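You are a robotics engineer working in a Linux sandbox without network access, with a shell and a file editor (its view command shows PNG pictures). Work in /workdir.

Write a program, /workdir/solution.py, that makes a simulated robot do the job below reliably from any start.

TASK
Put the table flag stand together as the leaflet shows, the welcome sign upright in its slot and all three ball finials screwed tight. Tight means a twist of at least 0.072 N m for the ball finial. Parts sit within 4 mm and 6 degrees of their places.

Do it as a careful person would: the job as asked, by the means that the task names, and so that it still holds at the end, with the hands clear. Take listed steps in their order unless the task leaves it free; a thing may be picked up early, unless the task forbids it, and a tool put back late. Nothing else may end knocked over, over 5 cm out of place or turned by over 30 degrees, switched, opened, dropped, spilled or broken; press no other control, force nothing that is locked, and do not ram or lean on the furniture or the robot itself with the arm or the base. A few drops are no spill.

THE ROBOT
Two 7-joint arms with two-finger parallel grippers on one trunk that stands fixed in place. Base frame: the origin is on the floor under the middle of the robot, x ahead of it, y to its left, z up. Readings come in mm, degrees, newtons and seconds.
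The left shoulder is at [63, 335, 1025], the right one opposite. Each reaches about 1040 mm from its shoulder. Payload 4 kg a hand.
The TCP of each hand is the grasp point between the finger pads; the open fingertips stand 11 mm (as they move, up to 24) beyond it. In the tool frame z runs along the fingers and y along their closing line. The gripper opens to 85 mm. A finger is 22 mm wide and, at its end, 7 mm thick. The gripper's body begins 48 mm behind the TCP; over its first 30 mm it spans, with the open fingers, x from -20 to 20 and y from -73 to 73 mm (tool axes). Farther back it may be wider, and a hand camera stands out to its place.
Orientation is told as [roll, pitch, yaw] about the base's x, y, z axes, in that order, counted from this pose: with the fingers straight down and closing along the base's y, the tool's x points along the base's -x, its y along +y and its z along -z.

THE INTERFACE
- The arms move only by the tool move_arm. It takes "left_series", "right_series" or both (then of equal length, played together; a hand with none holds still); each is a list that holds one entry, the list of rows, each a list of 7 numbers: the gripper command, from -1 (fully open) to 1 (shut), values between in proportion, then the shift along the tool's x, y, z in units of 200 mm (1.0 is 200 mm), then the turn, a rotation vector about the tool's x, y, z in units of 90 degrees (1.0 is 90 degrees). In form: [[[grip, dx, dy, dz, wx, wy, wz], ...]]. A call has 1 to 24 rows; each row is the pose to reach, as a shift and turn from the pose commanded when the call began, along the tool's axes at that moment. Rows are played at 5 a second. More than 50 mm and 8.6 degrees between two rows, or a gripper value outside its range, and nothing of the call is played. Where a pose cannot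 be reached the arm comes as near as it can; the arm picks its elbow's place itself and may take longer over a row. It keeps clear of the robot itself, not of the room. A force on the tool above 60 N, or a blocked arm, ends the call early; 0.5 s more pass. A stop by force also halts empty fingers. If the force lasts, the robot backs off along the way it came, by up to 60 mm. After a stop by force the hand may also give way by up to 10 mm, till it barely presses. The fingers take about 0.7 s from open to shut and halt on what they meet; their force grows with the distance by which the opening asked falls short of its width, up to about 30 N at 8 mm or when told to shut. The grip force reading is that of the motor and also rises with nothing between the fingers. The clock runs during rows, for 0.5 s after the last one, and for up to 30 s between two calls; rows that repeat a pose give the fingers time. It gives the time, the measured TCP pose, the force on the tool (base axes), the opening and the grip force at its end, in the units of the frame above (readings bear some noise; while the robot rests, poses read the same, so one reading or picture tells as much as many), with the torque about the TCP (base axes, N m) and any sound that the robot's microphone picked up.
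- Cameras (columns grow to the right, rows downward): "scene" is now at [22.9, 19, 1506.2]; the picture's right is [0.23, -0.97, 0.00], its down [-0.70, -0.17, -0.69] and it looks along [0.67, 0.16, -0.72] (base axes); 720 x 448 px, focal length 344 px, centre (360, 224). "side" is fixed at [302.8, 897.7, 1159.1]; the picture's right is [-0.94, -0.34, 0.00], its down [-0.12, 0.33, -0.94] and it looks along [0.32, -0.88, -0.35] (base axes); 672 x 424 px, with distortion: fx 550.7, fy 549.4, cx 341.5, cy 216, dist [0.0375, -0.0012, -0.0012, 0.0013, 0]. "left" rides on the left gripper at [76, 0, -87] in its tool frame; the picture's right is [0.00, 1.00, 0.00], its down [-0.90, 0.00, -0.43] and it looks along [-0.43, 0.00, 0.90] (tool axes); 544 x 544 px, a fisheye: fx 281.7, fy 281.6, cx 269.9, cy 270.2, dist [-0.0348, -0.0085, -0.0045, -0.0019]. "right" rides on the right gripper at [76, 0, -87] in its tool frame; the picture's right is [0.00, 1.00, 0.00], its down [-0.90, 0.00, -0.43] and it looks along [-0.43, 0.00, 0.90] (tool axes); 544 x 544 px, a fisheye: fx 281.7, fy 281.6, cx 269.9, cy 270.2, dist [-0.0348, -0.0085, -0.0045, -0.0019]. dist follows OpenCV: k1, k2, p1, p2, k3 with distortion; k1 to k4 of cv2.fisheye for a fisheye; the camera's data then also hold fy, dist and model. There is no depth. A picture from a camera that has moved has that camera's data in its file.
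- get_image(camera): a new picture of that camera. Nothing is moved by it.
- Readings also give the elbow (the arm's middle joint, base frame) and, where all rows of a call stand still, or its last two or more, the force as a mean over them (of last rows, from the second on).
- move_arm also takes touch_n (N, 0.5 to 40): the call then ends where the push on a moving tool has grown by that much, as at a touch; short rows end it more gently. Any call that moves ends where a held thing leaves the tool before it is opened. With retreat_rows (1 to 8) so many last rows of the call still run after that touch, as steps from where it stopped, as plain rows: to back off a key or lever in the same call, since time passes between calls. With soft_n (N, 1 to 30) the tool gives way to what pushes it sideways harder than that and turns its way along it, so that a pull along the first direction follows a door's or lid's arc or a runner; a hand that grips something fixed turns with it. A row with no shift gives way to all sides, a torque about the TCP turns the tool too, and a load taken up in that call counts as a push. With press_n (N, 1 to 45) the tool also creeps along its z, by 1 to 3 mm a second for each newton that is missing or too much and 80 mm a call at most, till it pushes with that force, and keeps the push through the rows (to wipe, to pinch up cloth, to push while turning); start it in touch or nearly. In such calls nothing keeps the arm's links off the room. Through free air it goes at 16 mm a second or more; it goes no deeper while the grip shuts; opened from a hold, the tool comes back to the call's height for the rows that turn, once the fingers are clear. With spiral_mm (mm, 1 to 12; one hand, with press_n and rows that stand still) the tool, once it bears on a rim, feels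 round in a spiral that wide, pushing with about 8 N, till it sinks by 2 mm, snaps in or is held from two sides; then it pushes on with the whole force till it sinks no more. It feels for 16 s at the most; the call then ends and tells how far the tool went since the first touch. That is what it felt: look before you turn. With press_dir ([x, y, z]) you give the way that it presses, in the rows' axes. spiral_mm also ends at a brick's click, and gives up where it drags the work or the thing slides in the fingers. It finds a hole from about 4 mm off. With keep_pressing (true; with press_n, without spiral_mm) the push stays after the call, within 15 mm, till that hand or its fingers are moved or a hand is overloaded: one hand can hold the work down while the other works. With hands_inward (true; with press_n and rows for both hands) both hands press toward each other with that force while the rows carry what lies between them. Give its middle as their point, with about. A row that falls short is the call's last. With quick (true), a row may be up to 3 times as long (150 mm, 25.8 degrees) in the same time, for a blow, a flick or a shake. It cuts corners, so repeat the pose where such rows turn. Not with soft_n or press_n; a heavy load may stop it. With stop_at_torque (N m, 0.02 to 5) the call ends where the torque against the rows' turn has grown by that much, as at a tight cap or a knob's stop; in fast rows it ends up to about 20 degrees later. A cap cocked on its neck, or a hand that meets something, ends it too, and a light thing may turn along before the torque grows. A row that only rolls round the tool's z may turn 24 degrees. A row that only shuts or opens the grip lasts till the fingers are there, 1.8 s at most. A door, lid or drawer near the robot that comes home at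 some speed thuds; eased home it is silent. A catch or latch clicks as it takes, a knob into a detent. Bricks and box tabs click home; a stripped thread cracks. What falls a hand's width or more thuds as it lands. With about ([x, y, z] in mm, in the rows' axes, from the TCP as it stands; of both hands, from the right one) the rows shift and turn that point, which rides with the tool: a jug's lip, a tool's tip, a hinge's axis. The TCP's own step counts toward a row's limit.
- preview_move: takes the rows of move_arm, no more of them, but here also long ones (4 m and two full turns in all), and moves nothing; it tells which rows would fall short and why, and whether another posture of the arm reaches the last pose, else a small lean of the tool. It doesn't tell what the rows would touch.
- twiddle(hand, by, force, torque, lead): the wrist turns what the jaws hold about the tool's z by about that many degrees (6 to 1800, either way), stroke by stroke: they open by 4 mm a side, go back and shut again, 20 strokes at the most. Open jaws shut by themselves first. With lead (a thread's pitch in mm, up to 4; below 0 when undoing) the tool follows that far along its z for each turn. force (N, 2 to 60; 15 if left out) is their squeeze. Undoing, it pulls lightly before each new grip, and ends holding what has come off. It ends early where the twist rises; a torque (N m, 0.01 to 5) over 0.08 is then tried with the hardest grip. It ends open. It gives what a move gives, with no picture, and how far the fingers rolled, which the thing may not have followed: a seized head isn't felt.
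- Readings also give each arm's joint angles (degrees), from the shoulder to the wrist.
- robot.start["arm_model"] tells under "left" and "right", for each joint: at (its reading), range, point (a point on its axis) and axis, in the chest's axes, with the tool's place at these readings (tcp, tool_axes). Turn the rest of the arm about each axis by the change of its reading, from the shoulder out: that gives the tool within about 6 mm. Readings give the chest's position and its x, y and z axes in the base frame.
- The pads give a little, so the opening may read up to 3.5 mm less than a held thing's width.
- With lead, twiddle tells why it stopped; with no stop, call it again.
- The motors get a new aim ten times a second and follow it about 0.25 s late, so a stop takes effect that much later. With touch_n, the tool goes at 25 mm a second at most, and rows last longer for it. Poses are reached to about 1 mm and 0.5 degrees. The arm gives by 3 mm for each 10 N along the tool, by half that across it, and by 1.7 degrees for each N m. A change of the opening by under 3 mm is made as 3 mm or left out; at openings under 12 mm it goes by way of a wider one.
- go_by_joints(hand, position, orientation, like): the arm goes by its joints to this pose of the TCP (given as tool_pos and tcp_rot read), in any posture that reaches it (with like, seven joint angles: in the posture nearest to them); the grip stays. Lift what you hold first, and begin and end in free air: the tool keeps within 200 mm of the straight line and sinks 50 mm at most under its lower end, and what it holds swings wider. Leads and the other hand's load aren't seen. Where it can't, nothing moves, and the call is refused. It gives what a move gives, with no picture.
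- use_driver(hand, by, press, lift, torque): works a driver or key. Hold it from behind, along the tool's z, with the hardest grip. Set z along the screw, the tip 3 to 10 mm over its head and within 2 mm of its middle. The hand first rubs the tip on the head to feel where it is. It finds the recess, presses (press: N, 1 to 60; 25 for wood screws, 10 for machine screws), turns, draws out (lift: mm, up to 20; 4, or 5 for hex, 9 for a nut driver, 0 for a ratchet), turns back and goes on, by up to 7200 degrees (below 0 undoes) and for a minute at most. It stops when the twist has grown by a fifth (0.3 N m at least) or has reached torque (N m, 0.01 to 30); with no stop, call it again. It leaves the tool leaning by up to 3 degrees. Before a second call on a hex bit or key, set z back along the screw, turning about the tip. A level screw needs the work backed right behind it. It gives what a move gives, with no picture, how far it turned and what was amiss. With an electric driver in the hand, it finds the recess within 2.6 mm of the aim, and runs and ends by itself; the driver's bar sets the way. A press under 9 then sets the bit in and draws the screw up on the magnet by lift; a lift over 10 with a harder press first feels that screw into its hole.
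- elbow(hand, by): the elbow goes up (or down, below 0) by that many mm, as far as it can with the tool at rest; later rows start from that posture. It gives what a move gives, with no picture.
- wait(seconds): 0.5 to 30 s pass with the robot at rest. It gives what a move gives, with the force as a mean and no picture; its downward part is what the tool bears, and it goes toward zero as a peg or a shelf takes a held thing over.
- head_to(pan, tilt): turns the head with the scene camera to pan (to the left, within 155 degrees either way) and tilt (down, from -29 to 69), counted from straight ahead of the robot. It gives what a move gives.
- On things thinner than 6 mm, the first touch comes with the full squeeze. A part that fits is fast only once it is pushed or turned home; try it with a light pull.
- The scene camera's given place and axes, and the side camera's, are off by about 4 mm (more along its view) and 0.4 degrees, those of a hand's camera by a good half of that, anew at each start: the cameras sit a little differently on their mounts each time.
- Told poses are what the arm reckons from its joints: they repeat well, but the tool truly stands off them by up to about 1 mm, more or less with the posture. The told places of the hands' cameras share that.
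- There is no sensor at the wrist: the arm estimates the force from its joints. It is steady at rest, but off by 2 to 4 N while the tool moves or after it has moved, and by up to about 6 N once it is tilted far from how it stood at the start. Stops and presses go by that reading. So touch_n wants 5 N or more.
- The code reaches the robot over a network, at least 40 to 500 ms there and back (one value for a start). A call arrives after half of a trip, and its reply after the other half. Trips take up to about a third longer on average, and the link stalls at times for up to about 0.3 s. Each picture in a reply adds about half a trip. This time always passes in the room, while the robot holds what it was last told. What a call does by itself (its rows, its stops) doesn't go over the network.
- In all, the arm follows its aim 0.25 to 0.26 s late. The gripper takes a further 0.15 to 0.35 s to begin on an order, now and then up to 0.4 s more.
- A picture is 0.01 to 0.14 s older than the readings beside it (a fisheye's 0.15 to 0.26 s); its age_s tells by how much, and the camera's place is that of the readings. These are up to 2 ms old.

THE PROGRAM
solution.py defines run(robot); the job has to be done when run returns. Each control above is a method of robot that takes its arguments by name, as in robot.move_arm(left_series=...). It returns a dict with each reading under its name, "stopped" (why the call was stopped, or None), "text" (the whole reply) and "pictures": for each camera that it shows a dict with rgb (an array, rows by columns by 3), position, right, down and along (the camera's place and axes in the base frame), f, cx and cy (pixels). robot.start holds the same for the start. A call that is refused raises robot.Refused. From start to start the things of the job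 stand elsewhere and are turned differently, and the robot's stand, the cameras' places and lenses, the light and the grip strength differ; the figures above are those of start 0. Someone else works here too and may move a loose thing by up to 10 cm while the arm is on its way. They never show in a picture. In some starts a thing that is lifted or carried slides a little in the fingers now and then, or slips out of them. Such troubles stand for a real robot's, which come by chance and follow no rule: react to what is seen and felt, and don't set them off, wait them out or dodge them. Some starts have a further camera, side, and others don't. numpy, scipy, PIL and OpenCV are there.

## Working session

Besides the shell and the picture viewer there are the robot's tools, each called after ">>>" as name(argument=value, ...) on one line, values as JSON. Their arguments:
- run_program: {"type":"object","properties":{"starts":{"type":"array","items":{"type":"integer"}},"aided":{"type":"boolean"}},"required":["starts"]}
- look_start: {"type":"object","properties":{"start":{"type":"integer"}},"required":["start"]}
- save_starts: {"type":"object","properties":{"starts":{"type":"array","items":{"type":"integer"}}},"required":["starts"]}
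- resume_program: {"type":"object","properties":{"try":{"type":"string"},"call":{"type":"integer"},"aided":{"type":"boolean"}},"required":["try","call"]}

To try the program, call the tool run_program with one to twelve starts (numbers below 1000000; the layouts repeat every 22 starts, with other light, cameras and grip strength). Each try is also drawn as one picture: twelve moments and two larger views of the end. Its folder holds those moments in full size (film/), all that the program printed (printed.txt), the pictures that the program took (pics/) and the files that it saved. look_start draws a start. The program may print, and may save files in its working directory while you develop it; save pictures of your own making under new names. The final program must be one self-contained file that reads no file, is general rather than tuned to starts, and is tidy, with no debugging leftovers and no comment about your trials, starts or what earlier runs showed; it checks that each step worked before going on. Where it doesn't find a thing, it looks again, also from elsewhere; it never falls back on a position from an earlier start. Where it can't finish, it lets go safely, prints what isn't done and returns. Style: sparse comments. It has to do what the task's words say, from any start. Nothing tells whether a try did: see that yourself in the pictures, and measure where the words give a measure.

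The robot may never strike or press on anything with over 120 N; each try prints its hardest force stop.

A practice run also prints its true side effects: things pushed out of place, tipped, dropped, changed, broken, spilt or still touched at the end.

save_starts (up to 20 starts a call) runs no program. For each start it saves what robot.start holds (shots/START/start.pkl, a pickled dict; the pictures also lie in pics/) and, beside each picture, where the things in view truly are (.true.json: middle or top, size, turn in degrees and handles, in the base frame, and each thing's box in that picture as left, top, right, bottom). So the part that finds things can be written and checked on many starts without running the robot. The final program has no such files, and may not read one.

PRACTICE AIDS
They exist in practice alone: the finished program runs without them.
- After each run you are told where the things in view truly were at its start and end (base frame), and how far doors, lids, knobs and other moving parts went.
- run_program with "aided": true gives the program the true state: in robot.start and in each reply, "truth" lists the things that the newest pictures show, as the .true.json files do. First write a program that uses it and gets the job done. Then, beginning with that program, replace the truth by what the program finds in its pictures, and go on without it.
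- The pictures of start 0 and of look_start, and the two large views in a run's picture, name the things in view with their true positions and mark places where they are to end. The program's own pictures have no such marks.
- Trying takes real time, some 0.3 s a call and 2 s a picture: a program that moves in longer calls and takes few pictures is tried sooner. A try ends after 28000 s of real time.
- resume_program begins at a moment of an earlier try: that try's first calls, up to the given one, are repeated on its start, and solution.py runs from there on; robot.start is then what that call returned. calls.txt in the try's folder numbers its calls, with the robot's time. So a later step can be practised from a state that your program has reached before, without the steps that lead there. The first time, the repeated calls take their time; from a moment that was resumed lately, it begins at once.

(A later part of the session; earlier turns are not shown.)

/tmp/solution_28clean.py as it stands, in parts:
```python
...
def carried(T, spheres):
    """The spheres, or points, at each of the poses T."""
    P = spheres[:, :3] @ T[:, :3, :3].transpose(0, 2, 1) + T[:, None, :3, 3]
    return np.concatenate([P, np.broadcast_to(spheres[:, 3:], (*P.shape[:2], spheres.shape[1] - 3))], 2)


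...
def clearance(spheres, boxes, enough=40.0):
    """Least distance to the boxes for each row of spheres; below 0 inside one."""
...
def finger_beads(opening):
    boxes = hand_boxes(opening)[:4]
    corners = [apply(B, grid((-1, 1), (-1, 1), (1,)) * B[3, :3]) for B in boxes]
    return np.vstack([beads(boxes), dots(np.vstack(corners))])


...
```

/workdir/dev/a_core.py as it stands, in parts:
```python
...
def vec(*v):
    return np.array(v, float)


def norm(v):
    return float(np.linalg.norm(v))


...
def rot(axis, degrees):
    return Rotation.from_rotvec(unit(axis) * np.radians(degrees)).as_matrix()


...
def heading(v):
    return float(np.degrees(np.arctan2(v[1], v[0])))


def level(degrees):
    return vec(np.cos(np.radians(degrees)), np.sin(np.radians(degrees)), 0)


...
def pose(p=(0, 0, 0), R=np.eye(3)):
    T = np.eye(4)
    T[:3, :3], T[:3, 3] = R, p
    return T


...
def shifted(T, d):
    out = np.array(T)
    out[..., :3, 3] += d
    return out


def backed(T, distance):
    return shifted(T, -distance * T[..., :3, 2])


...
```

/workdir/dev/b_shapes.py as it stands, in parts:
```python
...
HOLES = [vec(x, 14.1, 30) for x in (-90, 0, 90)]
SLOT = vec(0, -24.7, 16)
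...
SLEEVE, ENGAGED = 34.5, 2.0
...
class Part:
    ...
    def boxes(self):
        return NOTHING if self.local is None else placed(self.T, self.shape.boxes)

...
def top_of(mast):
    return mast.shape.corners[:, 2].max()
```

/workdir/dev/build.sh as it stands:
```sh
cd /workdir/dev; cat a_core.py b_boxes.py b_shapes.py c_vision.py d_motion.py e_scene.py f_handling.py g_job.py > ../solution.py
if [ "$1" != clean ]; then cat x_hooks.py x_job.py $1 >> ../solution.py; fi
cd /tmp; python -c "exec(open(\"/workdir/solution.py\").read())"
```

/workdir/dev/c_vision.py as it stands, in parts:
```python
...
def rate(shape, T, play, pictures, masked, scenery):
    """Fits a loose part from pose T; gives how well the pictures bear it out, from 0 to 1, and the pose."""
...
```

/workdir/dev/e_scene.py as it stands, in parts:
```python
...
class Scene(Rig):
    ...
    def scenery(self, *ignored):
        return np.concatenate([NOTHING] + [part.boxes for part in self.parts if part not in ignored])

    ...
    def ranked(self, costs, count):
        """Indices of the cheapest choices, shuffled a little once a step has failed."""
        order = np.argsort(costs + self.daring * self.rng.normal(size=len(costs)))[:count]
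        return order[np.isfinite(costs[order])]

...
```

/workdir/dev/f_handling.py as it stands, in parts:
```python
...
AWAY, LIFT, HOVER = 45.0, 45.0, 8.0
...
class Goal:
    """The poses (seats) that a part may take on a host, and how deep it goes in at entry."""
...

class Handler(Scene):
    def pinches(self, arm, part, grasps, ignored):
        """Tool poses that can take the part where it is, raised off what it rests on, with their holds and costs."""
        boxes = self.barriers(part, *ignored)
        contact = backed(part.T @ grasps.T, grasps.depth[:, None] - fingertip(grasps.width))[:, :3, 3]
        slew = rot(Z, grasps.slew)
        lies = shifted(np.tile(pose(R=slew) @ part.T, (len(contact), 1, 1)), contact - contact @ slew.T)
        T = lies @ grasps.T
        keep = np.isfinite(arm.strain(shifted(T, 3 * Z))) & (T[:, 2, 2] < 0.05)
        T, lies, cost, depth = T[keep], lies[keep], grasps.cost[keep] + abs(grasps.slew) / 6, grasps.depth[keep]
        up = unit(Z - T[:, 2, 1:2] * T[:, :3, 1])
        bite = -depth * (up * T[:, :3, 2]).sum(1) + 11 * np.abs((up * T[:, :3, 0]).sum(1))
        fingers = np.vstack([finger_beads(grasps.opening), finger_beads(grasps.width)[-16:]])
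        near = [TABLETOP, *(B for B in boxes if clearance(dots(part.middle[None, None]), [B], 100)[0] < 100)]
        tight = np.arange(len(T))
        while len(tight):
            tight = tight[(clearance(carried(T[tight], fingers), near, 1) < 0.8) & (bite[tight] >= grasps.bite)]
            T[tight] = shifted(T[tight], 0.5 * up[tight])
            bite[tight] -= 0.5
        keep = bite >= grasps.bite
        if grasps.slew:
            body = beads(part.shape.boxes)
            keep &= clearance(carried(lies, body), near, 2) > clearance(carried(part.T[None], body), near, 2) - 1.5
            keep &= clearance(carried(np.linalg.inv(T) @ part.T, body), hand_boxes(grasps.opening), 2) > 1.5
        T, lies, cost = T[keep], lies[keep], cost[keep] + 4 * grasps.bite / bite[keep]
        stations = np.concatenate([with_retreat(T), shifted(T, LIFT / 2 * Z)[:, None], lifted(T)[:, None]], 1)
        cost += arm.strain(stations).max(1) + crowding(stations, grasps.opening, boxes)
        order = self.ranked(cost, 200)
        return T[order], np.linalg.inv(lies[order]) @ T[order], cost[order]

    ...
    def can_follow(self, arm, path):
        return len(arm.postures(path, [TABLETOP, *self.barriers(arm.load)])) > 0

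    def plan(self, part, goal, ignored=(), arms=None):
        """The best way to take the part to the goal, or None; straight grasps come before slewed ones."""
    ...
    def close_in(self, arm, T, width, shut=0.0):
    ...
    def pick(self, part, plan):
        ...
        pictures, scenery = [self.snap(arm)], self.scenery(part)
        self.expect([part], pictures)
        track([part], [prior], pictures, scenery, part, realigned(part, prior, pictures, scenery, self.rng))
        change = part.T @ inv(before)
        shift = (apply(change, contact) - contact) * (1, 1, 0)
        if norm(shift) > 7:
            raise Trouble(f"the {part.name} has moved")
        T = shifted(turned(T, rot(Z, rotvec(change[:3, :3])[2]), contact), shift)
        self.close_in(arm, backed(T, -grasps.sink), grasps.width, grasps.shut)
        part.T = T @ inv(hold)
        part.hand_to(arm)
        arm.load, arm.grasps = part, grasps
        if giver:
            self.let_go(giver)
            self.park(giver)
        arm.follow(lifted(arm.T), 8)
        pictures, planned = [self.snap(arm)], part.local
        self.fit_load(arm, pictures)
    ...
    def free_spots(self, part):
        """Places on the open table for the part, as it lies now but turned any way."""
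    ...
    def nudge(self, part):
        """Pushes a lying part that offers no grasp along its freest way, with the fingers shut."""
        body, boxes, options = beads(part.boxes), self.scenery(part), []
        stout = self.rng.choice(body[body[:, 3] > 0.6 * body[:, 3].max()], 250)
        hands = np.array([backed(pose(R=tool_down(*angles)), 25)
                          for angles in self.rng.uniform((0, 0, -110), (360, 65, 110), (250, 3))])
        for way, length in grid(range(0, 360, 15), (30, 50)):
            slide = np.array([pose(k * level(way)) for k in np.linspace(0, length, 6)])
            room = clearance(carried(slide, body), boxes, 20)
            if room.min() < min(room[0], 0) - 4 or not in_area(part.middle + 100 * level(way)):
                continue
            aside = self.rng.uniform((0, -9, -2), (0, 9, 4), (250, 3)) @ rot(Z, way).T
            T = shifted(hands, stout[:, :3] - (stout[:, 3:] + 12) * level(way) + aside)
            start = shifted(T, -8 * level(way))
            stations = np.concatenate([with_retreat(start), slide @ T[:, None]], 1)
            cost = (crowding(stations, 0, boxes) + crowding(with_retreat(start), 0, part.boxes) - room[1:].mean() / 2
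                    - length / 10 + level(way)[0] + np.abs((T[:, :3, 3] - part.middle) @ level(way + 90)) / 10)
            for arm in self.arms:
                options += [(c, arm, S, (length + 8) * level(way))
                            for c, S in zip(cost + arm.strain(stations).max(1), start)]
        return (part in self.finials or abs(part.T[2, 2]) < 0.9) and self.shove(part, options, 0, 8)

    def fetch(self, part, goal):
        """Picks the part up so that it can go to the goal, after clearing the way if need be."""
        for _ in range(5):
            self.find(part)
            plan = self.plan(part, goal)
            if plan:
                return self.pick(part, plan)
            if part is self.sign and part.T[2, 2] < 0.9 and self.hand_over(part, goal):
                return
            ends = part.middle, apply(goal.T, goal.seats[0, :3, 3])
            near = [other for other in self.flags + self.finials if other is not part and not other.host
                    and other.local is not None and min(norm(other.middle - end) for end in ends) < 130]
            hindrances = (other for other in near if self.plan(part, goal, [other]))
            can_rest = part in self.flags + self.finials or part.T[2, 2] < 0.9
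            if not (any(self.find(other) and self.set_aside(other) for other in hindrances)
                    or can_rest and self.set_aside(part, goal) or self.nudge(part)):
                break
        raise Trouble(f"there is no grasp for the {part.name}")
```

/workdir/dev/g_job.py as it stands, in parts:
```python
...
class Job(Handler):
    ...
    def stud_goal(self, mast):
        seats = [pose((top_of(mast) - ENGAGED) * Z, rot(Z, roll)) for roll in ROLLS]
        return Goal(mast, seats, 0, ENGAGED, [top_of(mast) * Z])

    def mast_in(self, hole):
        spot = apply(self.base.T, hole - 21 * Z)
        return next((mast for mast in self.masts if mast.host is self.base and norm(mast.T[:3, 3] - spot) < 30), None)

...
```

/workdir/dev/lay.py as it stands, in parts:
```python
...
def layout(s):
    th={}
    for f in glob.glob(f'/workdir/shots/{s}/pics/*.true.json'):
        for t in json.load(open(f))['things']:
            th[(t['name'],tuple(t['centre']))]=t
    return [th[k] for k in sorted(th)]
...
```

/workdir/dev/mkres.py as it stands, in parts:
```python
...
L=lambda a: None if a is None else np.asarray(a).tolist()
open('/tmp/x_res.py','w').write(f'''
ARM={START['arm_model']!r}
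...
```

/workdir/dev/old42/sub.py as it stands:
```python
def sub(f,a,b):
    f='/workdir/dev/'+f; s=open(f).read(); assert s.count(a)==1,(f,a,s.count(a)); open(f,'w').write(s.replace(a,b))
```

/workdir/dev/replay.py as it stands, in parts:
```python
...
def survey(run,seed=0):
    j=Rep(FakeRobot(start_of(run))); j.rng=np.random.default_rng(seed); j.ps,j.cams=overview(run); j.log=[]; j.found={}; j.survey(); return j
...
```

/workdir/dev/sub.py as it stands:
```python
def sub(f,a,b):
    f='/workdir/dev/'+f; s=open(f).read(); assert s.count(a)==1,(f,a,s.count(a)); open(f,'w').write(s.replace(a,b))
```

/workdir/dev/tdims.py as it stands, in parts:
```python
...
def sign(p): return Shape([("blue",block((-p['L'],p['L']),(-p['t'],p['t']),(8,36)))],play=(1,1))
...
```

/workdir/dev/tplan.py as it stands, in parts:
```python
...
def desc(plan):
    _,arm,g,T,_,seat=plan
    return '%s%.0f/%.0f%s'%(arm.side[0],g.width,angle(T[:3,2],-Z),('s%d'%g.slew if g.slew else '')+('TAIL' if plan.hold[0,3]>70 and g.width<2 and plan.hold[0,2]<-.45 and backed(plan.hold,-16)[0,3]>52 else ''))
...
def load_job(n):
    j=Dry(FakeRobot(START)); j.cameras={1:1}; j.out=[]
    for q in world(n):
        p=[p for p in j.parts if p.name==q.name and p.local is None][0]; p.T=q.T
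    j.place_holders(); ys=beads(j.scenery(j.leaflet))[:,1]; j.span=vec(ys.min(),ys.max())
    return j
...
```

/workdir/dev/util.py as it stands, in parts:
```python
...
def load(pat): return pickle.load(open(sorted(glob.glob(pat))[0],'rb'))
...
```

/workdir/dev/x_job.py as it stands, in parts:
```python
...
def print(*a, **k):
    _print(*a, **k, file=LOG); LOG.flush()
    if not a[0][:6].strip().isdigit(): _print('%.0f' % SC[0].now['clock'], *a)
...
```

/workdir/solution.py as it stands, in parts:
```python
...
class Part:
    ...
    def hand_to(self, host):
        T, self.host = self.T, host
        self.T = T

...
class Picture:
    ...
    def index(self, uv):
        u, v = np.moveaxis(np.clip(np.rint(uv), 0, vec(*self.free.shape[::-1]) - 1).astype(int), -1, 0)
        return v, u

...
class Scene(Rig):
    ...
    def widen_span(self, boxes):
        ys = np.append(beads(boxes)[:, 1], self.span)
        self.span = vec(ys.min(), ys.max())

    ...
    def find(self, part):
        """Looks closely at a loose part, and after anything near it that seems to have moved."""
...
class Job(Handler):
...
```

```bash
cd /workdir/dev; export OMP_NUM_THREADS=1; cat > tpeg.py <<'E'
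from tplan import *
def state(n):
    j=load_job(n)
    for i,m in zip((1,0,2),j.masts): m.host=j.base; m.local=pose(HOLES[i]-21*Z)
    j.sign.host=j.base; j.sign.local=pose(SLOT-8*Z)
    ms=[j.mast_in(h) for h in HOLES]
    for f,m,a in zip(j.flags,ms,(45,0,0)): f.host=m; f.local=pose((top_of(m)-SLEEVE)*Z,rot(Z,j.facing*a))
    for f,m in zip(j.finials[1:],ms[1:]): f.host=m; f.local=pose((top_of(m)-7)*Z)
    return j,j.finials[0],j.stud_goal(ms[0])
def what(j,f,goal):
    pl=j.plan(f,goal)
    def bad(pl): return clearance(carried(pl.T[None],finger_beads(pl.grasps.width)),j.scenery(f))[0]
    if pl: return 'direct %s shut %.1f'%(desc(pl),bad(pl))
    pl=j.plan(f,Goal(None,*j.free_spots(f),15))
    if pl: return 'aside %s shut %.1f'%(desc(pl),bad(pl))
    def shove(part,options,o,force):
        for i in j.ranked(np.array([x[0] for x in options]),20):
            _,arm,T,s=options[i]
            if j.can_follow(arm,[backed(T,AWAY),T,shifted(T,s)]): return True
    j.shove=shove
    return 'nudge' if j.nudge(f) else 'NONE'
if __name__=='__main__':
    j,f,goal=state(3); H=j.holders[2]; print(H.T[:3,3],heading(H.T[:3,0])); pegs=H.boxes[1:,:3,3]; print(pegs)
    peg=pegs[np.linalg.norm(pegs-(575,-110,763),axis=1).argmin()]
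    for side in range(0,360,45):
      for s in (1,-1):
        R=rot(Z,side+90*s)@rot(Y,88); c=vec(*peg[:2],762)+10.5*level(side)
        f.T=pose(c-R@(14*Z),R); t=time.time()
        print(side,s,f.middle,what(j,f,goal),'%.0fs'%(time.time()-t),flush=True)
E
timeout 500 python tpeg.py
```

```text
[ 641. -127.  740.] -89.99999999990999
[[571. -93. 768.]
 [641. -93. 768.]
 [711. -93. 768.]]
0 1 [581.5  -92.06 762.03] direct l18/28s15 shut -5.9 1s
0 -1 [581.5  -93.94 762.03] direct r18/28s-15 shut -5.9 1s
45 1 [577.76 -84.91 762.03] direct l18/28s15 shut -6.8 1s
45 -1 [579.09 -86.24 762.03] direct r18/28s-15 shut -6.8 1s
90 1 [570.06 -82.5  762.03] direct l18/28s15 shut -5.9 2s
90 -1 [571.94 -82.5  762.03] direct r18/13s-15 shut -6.1 2s
135 1 [562.91 -86.24 762.03] direct r18/28s15 shut -6.8 2s
135 -1 [564.24 -84.91 762.03] direct r18/13s-15 shut -6.4 1s
180 1 [560.5  -93.94 762.03] direct r18/28s15 shut -5.9 2s
180 -1 [560.5  -92.06 762.03] direct l18/28s-15 shut -5.9 2s
225 1 [ 564.24 -101.09  762.03] direct r18/28s15 shut -6.8 1s
225 -1 [562.91 -99.76 762.03] direct l18/28s-15 shut -6.8 1s
270 1 [ 571.94 -103.5   762.03] direct r18/13s15 shut -6.1 2s
270 -1 [ 570.06 -103.5   762.03] direct l18/28s-15 shut -5.9 2s
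315 1 [579.09 -99.76 762.03] direct l18/28s15 shut -6.8 2s
315 -1 [ 577.76 -101.09  762.03] direct l18/28s-15 shut -6.8 2s
```

```bash
cd /workdir/dev; export OMP_NUM_THREADS=1; mkdir -p old48; cp [a-g]_*.py old48/; (timeout 550 python tplan.py 'range(0,22,2)' > /tmp/planA0.txt 2>&1 &) ; timeout 550 python tplan.py 'range(1,22,2)' > /tmp/planA1.txt 2>&1; sleep 5; cat /tmp/planA0.txt /tmp/planA1.txt | cut -c1-260
```

```text
0 True 14s x752 we:l4/15 sh:l12/45 sh:r12/45 ta:l12/45 wh:r55/40@30 pi:l2/30@45 re:r14/20@45 ba:l18/28 [l32/120] ba:l18/28 [l25/120] ba:l18/13 [l18/120]
2 True 16s x742 ba:r18/28>aside we:l4/15 sh:r12/45 sh:r12/45 ta:l12/45 wh:l2/30@45 pi:l2/30@45 re:r2/45@75 ba:r18/13 [l40/120] ba:l18/2 [l32/120] ba:r18/28 [l18/150]
4 True 19s x739 wh:r14/21>aside ba:l18/17>aside we:l4/15 sh:r12/45 sh:r12/45 ta:l12/45 wh:r55/5@75 pi:l2/30@45 re:l2/30@45 ba:l18/28 [r32/120] ba:l18/28 [l32/120] ba:l18/13 [l18/120]
6 True 16s x718 ba:l18/28>aside we:l4/15 sh:r12/45 sh:r12/45 ta:l12/45 wh:l2/45@45 pi:r14/15@45 re:r2/45@-15 t60 ba:r18/28 [l25/120] ba:l18/28 [l18/120] ba:l18/28 [l18/150]
8 True 14s x753 we:r4/30 sh:r12/45 sh:l12/45 ta:l12/45 wh:l2/30@60 pi:r2/45@-60 t52 t52 re:l2/32@45 ba:r18/28 [r32/120] ba:l18/28 [l40/120] ba:l18/28 [l25/120]
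10 True 16s x737 ba:r18/17>aside ba:l18/28>aside we:l4/30 sh:r12/45 sh:r12/45 ta:l12/45 wh:l2/15@45 pi:r2/30@45 re:r2/30@45 ba:l18/13 [l18/150] ba:l18/28 [l18/120] ba:l18/28 [l18/120]
12 True 16s x706 ba:l30/30>aside we:r4/30 sh:l12/45 sh:r12/45 ta:l12/45 wh:r2/30@45 pi:r2/15@45 re:l14/15@45 ba:r18/28 [l18/150] ba:r18/28 [r25/120] ba:l18/28 [r18/150]
14 True 17s x708 ba:l18/28>aside we:r4/15 sh:r12/45 sh:l12/45 ta:l12/45 wh:r2/30@60 pi:l2/15@45 re:r2/30@-15 t60 ba:l18/28 [r25/120] ba:l18/13 [l25/120] ba:l18/28 [l18/150]
16 True 19s x707 ba:l18/17>aside we:r4/15 sh:r12/45 sh:l12/45 ta:l12/45 wh:r55/0@45 pi:r14/60>aside pi:l2/15@-45 t90 re:l2/30@45 ba:l18/13 [r18/120] ba:l18/28 [l32/120] ba:l18/28 [l18/150]
18 True 17s x747 wh:l14/21>aside we:l4/15 sh:r12/45 sh:r12/45 ta:l12/45 wh:l55/5@30 pi:r14/75@60 re:l2/30@45 ba:r18/28 [l32/120] ba:l18/13 [l25/120] ba:l18/2 [l18/120]
20 True 17s x719 ba:l18/2>aside we:l4/15 sh:r12/45 sh:r12/45 ta:l12/45 wh:l2/30@45 pi:l2/30@45 re:l2/30@45 ba:l18/13 [r25/120] ba:l18/43 [l32/120] ba:l18/2 [l18/120]
1 True 16s x738 we:l4/15 sh:r12/45 sh:r12/45 ta:l12/45 wh:r2/45@0 pi:r2/45@-60 t105 re:r2/30@-30 t37 t37 ba:r18/28 [r32/120] ba:l18/28 [l32/120] ba:r18/2 [l18/120]
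3 True 14s x737 we:l4/15 sh:r12/45 sh:l12/45 ta:l12/45 wh:l2/30@45 pi:l2/30@45 re:l2/30@45 ba:r18/28 [r32/120] ba:l18/28 [l32/120] ba:l18/28 [l18/120]
5 True 17s x714 re:l2/45>aside we:l4/15 sh:r12/45 sh:r12/45 ta:l12/45 wh:l2/30@45 pi:l2/30@45 re:l2/15@60 ba:l18/28 [l32/120] ba:l18/28 [l25/120] ba:l18/28 [l18/150]
7 True 15s x712 we:l4/15 sh:l12/45 sh:l12/45 ta:l12/45 wh:l2/15@45 pi:r2/60s-30TAIL@-45 t90 re:l2/30@45 ba:l18/28 [l18/120] ba:l18/13 [l18/150] ba:l18/28 [l18/150]
9 True 26s x726 pi:r14/28>aside we:l4/15 sh:r12/45 sh:r12/45 ta:l12/45 wh:r2/30@-15 pi:r14/31@45 re:l2/30@45 ba:l18/28 [l32/120] ba:l18/13 [l25/120] ba:l18/13 [l18/150]
11 True 16s x749 ba:l18/28>aside we:l4/15 sh:r12/45 sh:l12/45 ta:l12/45 wh:r55/5@60 pi:l2/30@45 re:r2/45@-30 t37 t37 ba:l18/28 [r40/120] ba:l18/13 [l32/120] ba:l18/28 [l18/120]
13 True 18s x738 we:l4/30 sh:l12/45 sh:r12/45 ta:r12/45 wh:r2/30@45 pi:r2/30@-60 t-105 re:r2/30@45 ba:r18/28 [l18/150] ba:l18/28 [l32/120] ba:r18/28 [r25/120]
15 True 13s x745 we:l4/15 sh:l12/45 sh:l12/45 ta:l12/45 wh:r55/5@30 pi:r14/36@45 re:l55/25@45 ba:l18/28 [l32/120] ba:l18/28 [l25/120] ba:l18/28 [l18/150]
17 True 16s x720 ba:l18/28>aside ba:r18/32>aside we:l4/15 sh:r12/45 sh:l12/45 ta:l12/45 wh:r2/30@75 pi:l2/15@45 re:r55/5@30 ba:l18/28 [l25/120] ba:r18/28 [l25/120] ba:l18/28 [l18/150]
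19 True 16s x728 re:r55/20>aside we:l4/15 sh:l12/45 sh:l12/45 ta:l12/45 wh:l2/30@45 pi:l2/30@60 re:l55/10@30 ba:l18/28 [l18/150] ba:l18/17 [l18/150] ba:l18/13s30 [l18/120]
21 True 15s x733 ba:l30/30>aside we:r4/60 sh:r12/45 sh:r12/45 ta:l12/45 wh:r14/21@30 pi:r2/30@45 re:r55/10@30 ba:l18/28 [l18/150] ba:l18/2 [l18/120] ba:r18/28 [r18/120]
```

```bash
cd /workdir/dev; export OMP_NUM_THREADS=1; cat > e.py <<'E'
from sub import sub
sub('f_handling.py',"""        keep = bite >= grasps.bite
""","""        keep = (bite >= grasps.bite) & (clearance(carried(T, finger_beads(grasps.width)), near, 1) > -1)
""")
E
python e.py; timeout 300 python tpeg.py; (timeout 300 python tplan.py 'range(0,22,2)' > /tmp/planB0.txt 2>&1 &) ; timeout 300 python tplan.py 'range(1,22,2)' > /tmp/planB1.txt 2>&1; sleep 8; diff <(cat /tmp/planA?.txt | sed 's/ [0-9]*s / /') <(cat /tmp/planB?.txt| sed 's/ [0-9]*s / /') && echo identical
```

```text
[ 641. -127.  740.] -89.99999999990999
[[571. -93. 768.]
 [641. -93. 768.]
 [711. -93. 768.]]
0 1 [581.5  -92.06 762.03] aside l30/45 shut 1.2 3s
0 -1 [581.5  -93.94 762.03] aside l30/60 shut 1.0 3s
45 1 [577.76 -84.91 762.03] aside l30/30 shut 1.1 2s
45 -1 [579.09 -86.24 762.03] aside l30/15 shut 0.9 2s
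90 1 [570.06 -82.5  762.03] aside r30/45 shut 1.2 3s
90 -1 [571.94 -82.5  762.03] aside r30/45 shut 1.2 3s
135 1 [562.91 -86.24 762.03] aside r30/60 shut 1.0 3s
135 -1 [564.24 -84.91 762.03] aside l30/45 shut 1.2 3s
180 1 [560.5  -93.94 762.03] aside l30/60 shut 1.0 3s
180 -1 [560.5  -92.06 762.03] aside l30/45 shut 1.2 3s
225 1 [ 564.24 -101.09  762.03] aside r30/30 shut 1.1 3s
225 -1 [562.91 -99.76 762.03] aside l30/30 shut 1.1 2s
270 1 [ 571.94 -103.5   762.03] aside r30/45 shut 1.2 3s
270 -1 [ 570.06 -103.5   762.03] aside r30/45 shut 1.2 3s
315 1 [579.09 -99.76 762.03] aside l30/45 shut 1.2 3s
315 -1 [ 577.76 -101.09  762.03] aside r30/45 shut 1.2 3s
identical
```

>>> save_starts(starts=[212,213,214,215,216,217,218,219,220,221,222,223])

```text
shots/212: start.pkl, pics/000_scene.true.json, pics/000_right.true.json, pics/000_left.true.json, pics/000_side.true.json
shots/213: start.pkl, pics/000_scene.true.json, pics/000_right.true.json, pics/000_left.true.json, pics/000_side.true.json
shots/214: start.pkl, pics/000_scene.true.json, pics/000_right.true.json, pics/000_left.true.json, pics/000_side.true.json
shots/215: start.pkl, pics/000_scene.true.json, pics/000_right.true.json, pics/000_left.true.json, pics/000_side.true.json
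shots/216: start.pkl, pics/000_scene.true.json, pics/000_right.true.json, pics/000_left.true.json, pics/000_side.true.json
shots/217: start.pkl, pics/000_scene.true.json, pics/000_right.true.json, pics/000_left.true.json, pics/000_side.true.json
shots/218: start.pkl, pics/000_scene.true.json, pics/000_right.true.json, pics/000_left.true.json, pics/000_side.true.json
shots/219: start.pkl, pics/000_scene.true.json, pics/000_right.true.json, pics/000_left.true.json, pics/000_side.true.json
shots/220: start.pkl, pics/000_scene.true.json, pics/000_right.true.json, pics/000_left.true.json, pics/000_side.true.json
shots/221: start.pkl, pics/000_scene.true.json, pics/000_right.true.json, pics/000_left.true.json, pics/000_side.true.json
shots/222: start.pkl, pics/000_scene.true.json, pics/000_right.true.json, pics/000_left.true.json, pics/000_side.true.json
shots/223: start.pkl, pics/000_scene.true.json, pics/000_right.true.json, pics/000_left.true.json, pics/000_side.true.json
```

```bash
cd /workdir; sed -n 690,882p solution.py; cat dev/lay.py
```

```text
def edges(picture, part, blockers, reach):
    """Rows of (point, pixels per mm across the edge, pixels to the edge found, its strength)."""
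    eye = apply(inv(part.T), picture.eye)
    steps = np.arange(-reach - 2, reach + 2.01, 0.5)
    rows = [np.empty((0, 8))]
    for colour, P, T, N in outline(part.shape, eye, 3.5 * norm(eye - part.shape.middle) / picture.f):
        P, T, N = apply(part.T, P), T @ part.T[:3, :3].T, N @ part.T[:3, :3].T
        uv = picture.project(P)
        seen = picture.free[picture.index(uv)] & ~hidden(picture.eye, P, blockers) & (P[:, 2] > TABLE - 3)
        if not seen.any():
            continue
        P, T, N, uv = P[seen], T[seen], N[seen], uv[seen]
        across = unit((picture.project(P + 0.1 * T) - uv) @ [[0, 1], [-1, 0]])
        gain = 10 * ((picture.project(P + 0.1 * N) - uv) * across).sum(1, keepdims=True)
        line = uv[:, None] + steps[:, None] * (across * np.sign(gain))[:, None]
        rgb, gate = sample(picture.rgb, line), 0.6
        if colour != "crease":
            shade = picture.shade(colour, line, True)
            gate = np.clip(0.3 + shade[:, :-6] - shade[:, 6:], 0, 1)
        contrast = np.linalg.norm(rgb[:, 2:-4] - rgb[:, 4:-2], axis=2) / (rgb.mean((1, 2))[:, None] + 30)
        response = np.sqrt(contrast) * gate
        k = 1 + (response[:, 1:-1] / (1 + (steps[4:-4] / (1.5 * reach)) ** 2)).argmax(1)
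        before, peak, after = (response[np.arange(len(P)), k + d] for d in (-1, 0, 1))
        offset = steps[k + 3] + 0.25 * np.clip((after - before) / (2 * peak - before - after + 1e-6), -1, 1)
        strength = np.minimum(peak / 0.3, 1) * (peak >= np.maximum(before, after))
        rows.append(np.column_stack([P, N * np.abs(gain), offset, strength]))
    return np.vstack(rows)


def fit(parts, priors, pictures, scenery, reaches=(8, 6, 4, 3, 2, 2), play=(0.2, 1.5)):
    """Fits the parts' poses on their hosts to the edges; a prior is (frame, sigma along and about its axes).

    play is how far the first picture's camera, and each other one, may be off its place. Blur may widen or
    narrow an outline, so that is left free too. Returns, for each part and picture, how many edge points
    were in view and how well they matched.
    """
    starts, eyes = [(part.local, part.T) for part in parts], [picture.eye for picture in pictures]
    shape, n = (len(parts), len(pictures)), 6 * len(parts)
    m = n + 3 * len(pictures)
    sigma = np.concatenate([s for _, s in priors] + [[play[j > 0]] * 3 for j in range(len(pictures))]
                           + [np.full(np.prod(shape), 0.5)]) + 1e-3
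    x = np.zeros(len(sigma))
    for reach in reaches:
        found, J = [], []
        for part in parts:
            others = [scenery] + [other.boxes for other in parts if other is not part]
            for j, picture in enumerate(pictures):
                rows = edges(picture, part, np.concatenate(others + [picture.blockers]), reach)
                A = np.zeros((len(rows), len(x)))
                for i, (F, _) in enumerate(priors):
                    if part.rides_on(parts[i]):
                        moment = np.radians(np.cross(rows[:, :3] - apply(F, x[6 * i:6 * i + 3]), rows[:, 3:6]))
                        A[:, 6 * i:6 * i + 6] = np.hstack([rows[:, 3:6] @ F[:3, :3], moment @ F[:3, :3]])
                A[:, n + 3 * j:n + 3 * j + 3] = -rows[:, 3:6]
                A[:, m + len(J)] = 1
                found.append(rows[:, 6:])
                J.append(A)
        J, (offset, strength) = np.vstack(J), np.vstack(found).T
        step = np.zeros(len(x))
        for scale in np.geomspace(reach, reach / 3, 5):
            weight = strength ** 2 / (1 + ((offset - J @ step) / scale) ** 2) ** 2 / 1.5 ** 2
            step = np.linalg.solve((J.T * weight) @ J + np.diag(sigma ** -2), J.T @ (weight * offset) - x / sigma ** 2)
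        x[:m] += step[:m]
        for part, (F, _), (local, T), move in zip(parts, priors, starts, x[:n].reshape(-1, 6)):
            part.local = local @ inv(T) @ F @ pose(move[:3], from_rotvec(move[3:])) @ inv(F) @ T
        for j, picture in enumerate(pictures):
            picture.eye = eyes[j] + x[n + 3 * j:n + 3 * j + 3]
    for picture, eye in zip(pictures, eyes):
        picture.eye = eye
    match = np.split(strength / (1 + (offset - J @ step) ** 4), np.cumsum([len(f) for f in found])[:-1])
    return np.reshape([len(k) for k in match], shape), np.reshape([k.sum() for k in match], shape)


def presence(part, pictures, scenery):
    """The share of the part's unhidden probes that show its colour; 1 if too few are in view."""
    colour, probes = next(group for group in part.shape.probes if group[0] == part.shape.solids[0][0])
    P, shades = apply(part.T, probes), []
    for picture in pictures:
        uv = picture.project(P)
        seen = picture.free[picture.index(uv)] & ~hidden(picture.eye, P, scenery)
        nearby = [picture.shade(colour, uv[seen] + d) for d in grid((-3, 0, 3), (-3, 0, 3))]
        shades += list(np.max(nearby, 0))
    return np.mean(shades) if len(shades) >= 0.7 * len(probes) else 1.0


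def rate(shape, T, play, pictures, masked, scenery):
    """Fits a loose part from pose T; gives how well the pictures bear it out, from 0 to 1, and the pose."""
    part = Part("", shape, T)
    near = np.argsort([norm(picture.eye - part.middle) for picture in pictures])[:6]
    prior = pose(part.middle), vec(10, 10, *play, play[1], 15)
    seen, matched = fit([part], [prior], [pictures[i] for i in near], scenery, (5, 3, 2, 2), (0.8, 0.8))
    quality = matched.sum() / (seen.sum() + 15) * likeness(shape, part.T[None], [masked[i] for i in near], 0.6)[0]
    return np.sqrt(quality) * (clearance(dots(part.middle[None, None]), scenery, 1)[0] > -2), part.T


def search(shape, pictures, scenery, decoys, rng, count, sure, slack, hints):
    """Where such parts rest, as (quality, pose), the best first; decoys are known things of their colours.

    Unless count of them reach the quality sure, loose parts are also sought leaning or lying on other things.
    """
    masked, found = [copy.copy(picture).mask(decoys) for picture in pictures], []
    for play, weight in [(np.multiply(shape.play, slack), 1.0)] + [(FALLEN, 0.9)] * bool(shape.grasps):
        poses = guesses(shape, play / slack, masked, scenery, rng, 5000)
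        if len(poses):
            poses = climb(shape, poses, masked, np.minimum(vec(6, 6, *play, play[1], 12), 12), rng, 2 + 2 * count)
        rated = [rate(shape, T, play, pictures, masked, scenery) for T in (*poses, *hints)]
        ranked, found = sorted(found + [(weight * quality, T) for quality, T in rated], key=lambda f: -f[0]), []
        for quality, T in ranked:
            if quality > 0.12 and all(norm(apply(T, shape.middle) - apply(B, shape.middle)) > 15 for _, B in found):
                found.append((quality, T))
        if sum(quality > sure for quality, _ in found) >= count:
            break
    return found


def realigned(part, prior, pictures, scenery, rng):
    """The pose, well beyond the prior's range if need be, whose outline best follows its colour's border."""
    (F, sigma), best, rims = prior, np.zeros(6), []
    for picture in pictures:
        eye = apply(inv(part.T), picture.eye)
        pixel = norm(eye - part.shape.middle) / picture.f
        for colour, P, _, N in outline(part.shape, eye, 5 * pixel):
            seen = ~hidden(picture.eye, apply(part.T, P), np.concatenate([scenery, picture.blockers]))
            if colour != "crease":
                rims.append((picture, colour, P[seen], pixel * N[seen]))
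    for scale, width in ((2.5, 4), (1.2, 3), (0.6, 2), (0.3, 1.5)):
        x = np.vstack([best, best + rng.normal(0, scale, (400, 6))])
        moves = np.tile(np.eye(4), (len(x), 1, 1))
        moves[:, :3, 3], moves[:, :3, :3] = x[:, :3] * sigma[:3], from_rotvec(x[:, 3:] * sigma[3:])
        poses, score = F @ moves @ inv(F) @ part.T, -0.1 * (x ** 2).sum(1)
        for picture, colour, P, N in rims:
            inner, outer = (picture.project(carried(poses, P + side * width * N)) for side in (-1, 1))
            step = picture.shade(colour, inner) - picture.shade(colour, outer)
            score += (step * picture.free[picture.index(inner)]).sum(1)
        best = x[score.argmax()]
    return poses[score.argmax()]


def swivelled(flag, pictures, scenery):
    """The flag's pose, turned about its sleeve if its edges and colours fit clearly better so."""
    def support(T):
        part = Part("", flag.shape, T)
        rows = np.vstack([edges(picture, part, np.concatenate([scenery, picture.blockers]), 5) for picture in pictures])
        return (rows[:, 7] / (1 + (rows[:, 6] / 2.5) ** 4) - 0.4).sum()

    turns = np.arange(-180, 180, 4)
    poses = flag.T @ np.array([pose(R=rot(Z, turn)) for turn in turns])
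    scores = 100 * likeness(flag.shape, poses, pictures, 0.5) + [*map(support, poses)]
    return poses[(scores + 6 * (turns == 0) - np.abs(turns) / 30).argmax()]


def right_way_up(sign, pictures):
    """The sign's pose that has the lettering, which is lighter than the rest, in its upper half."""
    bands = apply(sign.T, grid(np.arange(-38, 39), (0,), (12, 24))).reshape(-1, 2, 3)
    lead = 0.0
    for picture in pictures:
        pixels = picture.index(picture.project(bands))
        lead += picture.free[pixels].all(1) @ np.diff(picture.tones[pixels][..., 2])[:, 0]
    return sign.T if lead > 0 else sign.T @ pose(36 * Z, rot(Y, 180))


def track(parts, priors, pictures, scenery, doubted=None, other=None):
    """Fits the parts, and again with the doubted one at another pose, which is kept if it is clearly better."""
    starts = [part.local for part in parts]
    seen, matched = fit(parts, priors, pictures, scenery)
    if doubted:
        first, moved = [part.local for part in parts], [part.rides_on(doubted) for part in parts]
        for part, local in zip(parts, starts):
            part.local = local
        doubted.T = other
        seen_there, matched_there = fit(parts, priors, pictures, scenery, (5, 4, 3, 2, 2))
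        if (matched_there - matched)[moved].sum() > 5 + 0.2 * max(0, (seen_there - seen)[moved].sum()):
            return seen_there, matched_there
        for part, local in zip(parts, first):
            part.local = local
    return seen, matched


def lens_offset(pictures, opening):
    """How far the camera sits off its told place, from where it sees the open fingers' pads."""
    pads = Shape([("dark", vec((-11, 0, 0), (8, 0, 0), (-11, 0, -30)) + (0, side * opening / 2, fingertip(opening)))
                  for side in (1, -1)])
    rows = []
    for picture in map(copy.copy, pictures):
        picture.blockers, picture.free = NOTHING, np.ones_like(picture.free)
        part = Part("", pads, picture.tool)
        _, matched = fit([part], [(picture.tool, vec(5, 5, 5, 0, 0, 0))], [picture], NOTHING, (12, 8, 5, 3, 2, 2))
        rows.append((matched.sum(), *-(inv(picture.tool) @ part.T)[:3, 3]))
    return np.median(sorted(rows)[len(rows) // 3:], 0)[1:]


import json,glob,pickle,numpy as np
def layout(s):
    th={}
    for f in glob.glob(f'/workdir/shots/{s}/pics/*.true.json'):
        for t in json.load(open(f))['things']:
            th[(t['name'],tuple(t['centre']))]=t
    return [th[k] for k in sorted(th)]
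if __name__=='__main__':
  for s in range(22):
    L=layout(s); o=[]
    for t in L:
        n=t['name']; c=[int(x) for x in t['centre']]
        if 'base' in n: o.append(f"BASE{c[:2]}{t['yaw']:.0f}")
        elif n.endswith('flag'): o.append(f"{n[0].upper()}{c}{t['yaw']:.0f}/{t['tilt']}")
        elif 'finial' in n: o.append(f"f{c[:2]}{t['yaw']:.0f}")
        elif n=='tall mast': o.append(f"T{c[:2]}")
        elif n=='welcome sign': o.append(f"S{c[:2]}{t['yaw']:.0f}")
    print(s,' '.join(o).replace(', ',','))
```

```bash
cd /workdir/dev; export OMP_NUM_THREADS=1; cat > thold.py <<'E'
from replay import *
from lay import layout
for n in eval(sys.argv[1]):
    run='048_start%d'%n
    j=survey(run); H=j.holders[2]; t=[t for t in layout(n) if t['name']=='flag holder']
    if H.local is None: print(n,'no holder',t and t[0]['centre']); continue
    scen=j.scenery(H); q=[rate(H.shape,H.T@pose(R=rot(Z,a)),(0.5,0.1),j.ps,j.ps,scen)[0] for a in (0,180)]
    print(n,H.T[:2,3],'%.0f'%heading(H.T[:3,0]),'true',t and (t[0]['centre'],t[0]['yaw']),np.array(q),flush=True)
E
(timeout 550 python thold.py 'range(212,224,2)' > /tmp/h0.txt 2>&1 &) ; timeout 550 python thold.py 'range(213,224,2)' > /tmp/h1.txt 2>&1; sleep 10; sort /tmp/h?.txt
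```

```text
212 [ 700.32 -177.09] -89 true ([701.0, -176.0, 761.0], -89.0) [0.46 0.44]
213 [659.78 -94.9 ] -76 true ([659.0, -93.0, 761.0], -76.0) [0.56 0.5 ]
214 [ 628.6  -234.07] -112 true ([630.0, -235.0, 761.0], -112.0) [0.48 0.46]
215 [ 675.42 -118.19] -96 true ([675.0, -119.0, 761.0], -96.0) [0.44 0.4 ]
216 [686.45 -92.87] -72 true ([684.0, -94.0, 761.0], -72.0) [0.45 0.42]
217 [657.2   -7.11] -90 true ([656.0, -8.0, 761.0], -90.0) [0.55 0.5 ]
218 [ 653.58 -161.13] -90 true ([655.0, -162.0, 761.0], -90.0) [0.49 0.47]
219 [ 655.19 -113.58] -90 true ([655.0, -112.0, 761.0], -90.0) [0.47 0.38]
220 [691.36 -44.7 ] -96 true ([694.0, -45.0, 761.0], -96.0) [0.49 0.46]
221 [ 754.22 -188.69] -99 true ([754.0, -187.0, 761.0], -99.0) [0.42 0.38]
222 [ 653.87 -110.73] -90 true ([655.0, -113.0, 761.0], -90.0) [0.46 0.44]
223 [ 640.68 -127.38] -90 true ([641.0, -127.0, 761.0], -90.0) [0.4  0.37]
```

```bash
cd /workdir/dev; export OMP_NUM_THREADS=1; cat > e.py <<'E'
from sub import sub
sub('f_handling.py',"""class Handler(Scene):
""","""class Handler(Scene):
    misses = 0  # grasps that have failed in a row

""")
sub('f_handling.py',"""        self.close_in(arm, backed(T, -grasps.sink), grasps.width, grasps.shut)
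""","""        self.misses += 1
        self.close_in(arm, backed(T, -grasps.sink), grasps.width, grasps.shut)
        self.misses = 0
""")
sub('f_handling.py',"""after clearing the way if need be.\"\"\"
""","""after clearing the way if need be.\"\"\"
        if self.misses in (2, 4) and self.find(part):
            self.nudge(part)
""")
sub('f_handling.py','''"""Pushes a lying part that offers no grasp along its freest way, with the fingers shut."""''','''"""Pushes a lying part that can't be grasped along its freest way, with the fingers shut."""''')
E
python e.py; cat x_job.py | head -70; cat > mk223.py <<'E'
from tpeg import *
j,f,goal=state(3); f.local=None
L=lambda a: None if a is None else np.asarray(a).tolist()
S=pickle.load(open('/workdir/shots/223/start.pkl','rb'))
open('/tmp/x_res.py','w').write(f'''
ARM={S['arm_model']!r}
PARTS={[L(None if p.local is None else p.T) for p in j.parts]!r}
HOSTS={[j.parts.index(p.host) if p.host else None for p in j.parts]!r}
LIMIT=9000
_jinit=Job.__init__
def jinit(j,robot):
    robot.start.setdefault('arm_model',ARM)
    _jinit(j,robot)
    for p,T in zip(j.parts,PARTS): p.local=None if T is None else np.array(T)
    for p,h in zip(j.parts,HOSTS):
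        if isinstance(h,int): p.hand_to(j.parts[h])
    j.widen_span(j.scenery(j.leaflet)); j.tight=set(j.finials[1:])
Job.__init__=jinit
''')
E
python mk223.py; sh build.sh /tmp/x_res.py; grep -n "def .*Enough\|class Enough" ../solution.py
```

```text
FITS = []
def logged(f):
    def g(parts, priors, pictures, scenery, *a, **k):
        before = [p.T for p in parts]; DEPTH.append(1)
        seen, matched = f(parts, priors, pictures, scenery, *a, **k); DEPTH.pop()
        if parts[0].name and not DEPTH:
            FITS.append(dict(clock=SC[0].now['clock'], pics=[p.n for p in pictures], names=[p.name for p in parts], hosts=[parts.index(p.host) if p.host in parts else None for p in parts], before=before, after=[p.T for p in parts], priors=priors, scenery=scenery, seen=seen, matched=matched))
            pickle.dump(FITS[-1], open('f%03d.pkl' % len(FITS), 'wb'))
            SC[0].note = 'f%d p%s ' % (len(FITS), ','.join(str(p.n) for p in pictures)) + '; '.join('%s %s d%s %s' % (p.name[:6], ' '.join('%d/%d' % (m, s) for m, s in zip(matched[i], seen[i])), p.middle - apply(before[i], p.shape.middle), versus(p, pictures[-1].truth + pictures[0].truth)) for i, p in enumerate(parts))
        return seen, matched
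    return g
DEPTH = []
fit, track = logged(fit), logged(track)
def hook(cls, name, before=None, after=None):
    f = getattr(cls, name)
    def g(s, *a, **k):
        if before: log(name, before(s, *a, **k))
        r = f(s, *a, **k)
        if after: log(' ' + name, after(s, r, *a, **k))
        return r
    setattr(cls, name, g)
hook(Scene, 'survey', lambda s: '', lambda s, r: [p.name for p in s.parts if p.local is None])
hook(Handler, 'pick', lambda s, p, n: '%s %s w%.0f slew %.0f lean %.0f %s' % (p.name, n.arm.side, n.grasps.width, n.grasps.slew, angle(n.T[:3, 2], -Z), n.T[:3, 3]))
hook(Handler, 'close_in', None, lambda s, r, a, T, *x: '%s open %.1f off %s F %s | %s' % (a.side, a.opening, a.T[:3, 3] - T[:3, 3], s.now[a.side + '_wrist_force'], s.note))
hook(Handler, 'fit_load', None, lambda s, r, *a: s.note)
hook(Handler, 'carry', None, lambda s, r, a, *g: '%s lean %.0f' % (r[1], angle(a.T[:3, 2], -Z)))
hook(Handler, 'confirm', None, lambda s, r, *a: s.note)
hook(Handler, 'set_aside', lambda s, p, *a: p.name, lambda s, r, *a: r)
hook(Goal, 'offset', None, lambda s, r, *a: np.array(r))
hook(Scene, 'inspect', None, lambda s, r, *a: s.note)
hook(Scene, 'review', lambda s: '')
hook(Scene, 'lose', lambda s, p: p.name)
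hook(Handler, 'shove', lambda s, p, o, *a: '%s %d options' % (p.name, sum(np.isfinite(x[0]) for x in o)), lambda s, r, p, *a: (r, p.middle))
hook(Handler, 'hand_over', lambda s, p, *a: p.name, lambda s, r, *a: r)
hook(Job, 'aim', lambda s, f, *a: '%s %s from %.0f' % (f.name, a, s.aside(f)))
hook(Job, 'draw_base', lambda s: s.base.middle, lambda s, r: s.base.middle)
hook(Job, 'screwing_plan', None, lambda s, r, *a: (r[0].side, np.array(r[1]), r[2][0][:3, 3], 'lean %.0f' % angle(r[2][0][:3, 2], -Z)))
hook(Job, 'twist', None, lambda s, r, a, c, l, b, e: '%.0f open %.1f/%.1f grip %s/%s F %s T %s | F %s T %s' % (e - b, a.opening, a.other.opening, s.now[a.side + '_finger_force'], s.now[a.other.side + '_finger_force'], s.now[a.side + '_wrist_force'], s.now[a.side + '_torque'], s.now[a.other.side + '_wrist_force'], s.now[a.other.side + '_torque']))
_left = Job.thread_left
def thread_left(f):
    r = _left(f); log('  left %.2f' % r); return r
Job.thread_left = staticmethod(thread_left)
_absent = Scene.absent
def absent(s, part, pictures):
    v = presence(part, pictures, s.scenery(part))
    if v < 0.5: log('presence', part.name, '%.2f' % v, [p.n for p in pictures])
    return _absent(s, part, pictures)
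Scene.absent = absent
_call = Rig.call
def call(s, name, **k):
    try: r = _call(s, name, **k)
    except s.robot.Refused as e:
        log('REFUSED', name, e, np.array(k.get('position', 0)), np.array(k.get('like', 0)), 'from', np.array(s.now[k.get('hand', 'left') + '_joint angles'])); raise
    odd = {a: b for a, b in r.items() if a not in ('text', 'pictures', 'truth', 'clock', 'taken') and not a.startswith(('left_', 'right_', 'chest', 'head')) and 'allow a turn' not in a and a != 'stops so far' and b is not None}
    if odd: log('  !', name, str(r.get('stopped') or odd)[:90].replace('the force on the tool changed by as much as was asked','touch').split('; the')[0], [v for a, v in odd.items() if 'went' in a] or '')
    return r
Rig.call = call
_run = run
_print = print
def print(*a, **k):
    _print(*a, **k, file=LOG); LOG.flush()
    if not a[0][:6].strip().isdigit(): _print('%.0f' % SC[0].now['clock'], *a)
LOG = open('log.txt', 'w')
class Enough(BaseException): pass
LIMIT, TROUBLES = 3600, 6
_steps = Job.steps
def steps(s):
    r = _steps(s); log('STEP', [x[0] for x in r], 'cpu %.0f' % (time.process_time() - T0))
    s.troubles = getattr(s, 'troubles', 0) + (s.daring > 0)
2229:class Enough(BaseException): pass
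```

>>> resume_program(try="048_start223", call=1246)

```text
start 223: the program ran to its end; ended at 3178 s after 239 calls; force stops 0; side effects: none; picture: runs/050_start223/film.png
truly, at the start (base frame, mm): flag stand base middle [737.0, 83.0, 755.0], turned -96.0 degrees; short mast middle [620.0, 363.0, 816.0], turned -10.0 degrees; pink flag middle [530.0, 190.0, 767.0], turned 142.0 degrees; tall mast middle [758.0, 338.0, 833.0], turned -10.0 degrees; red flag middle [638.0, -129.0, 781.0], turned -95.0 degrees; short mast middle [689.0, 350.0, 816.0], turned -10.0 degrees; white flag middle [595.0, -35.0, 767.0], turned -20.0 degrees; welcome sign middle [612.0, 131.0, 766.0], turned -98.0 degrees; ball finial middle [627.0, 251.0, 749.0], turned 50.0 degrees; ball finial middle [723.0, 241.0, 749.0], turned -98.0 degrees; ball finial middle [553.0, 47.0, 749.0], turned -53.0 degrees; flag holder middle [641.0, -127.0, 761.0], turned -90.0 degrees; mast holder middle [689.0, 350.0, 754.0], turned -100.0 degrees; sign holder middle [612.0, 131.0, 748.0], turned -98.0 degrees
truly, at the end (base frame, mm): flag stand base middle [737.0, 83.0, 755.0], turned -96.0 degrees; short mast middle [742.0, -8.0, 818.0], turned -68.0 degrees; pink flag middle [757.0, 136.0, 851.0], turned -96.0 degrees; tall mast middle [752.0, 82.0, 835.0], turned -43.0 degrees; red flag middle [748.0, 47.0, 886.0], turned -97.0 degrees; short mast middle [760.0, 171.0, 818.0], turned -134.0 degrees; white flag middle [737.0, -42.0, 851.0], turned -98.0 degrees; welcome sign middle [713.0, 85.0, 766.0], turned 84.0 degrees; ball finial middle [742.0, -8.0, 894.0], turned 114.0 degrees; ball finial middle [752.0, 82.0, 929.0], turned 27.0 degrees; ball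 finial middle [760.0, 171.0, 894.0], turned -175.0 degrees; mast holder middle [689.0, 350.0, 754.0], turned -100.0 degrees
3178 The flag stand is together.
3178 cpu 32 pictures 58
```

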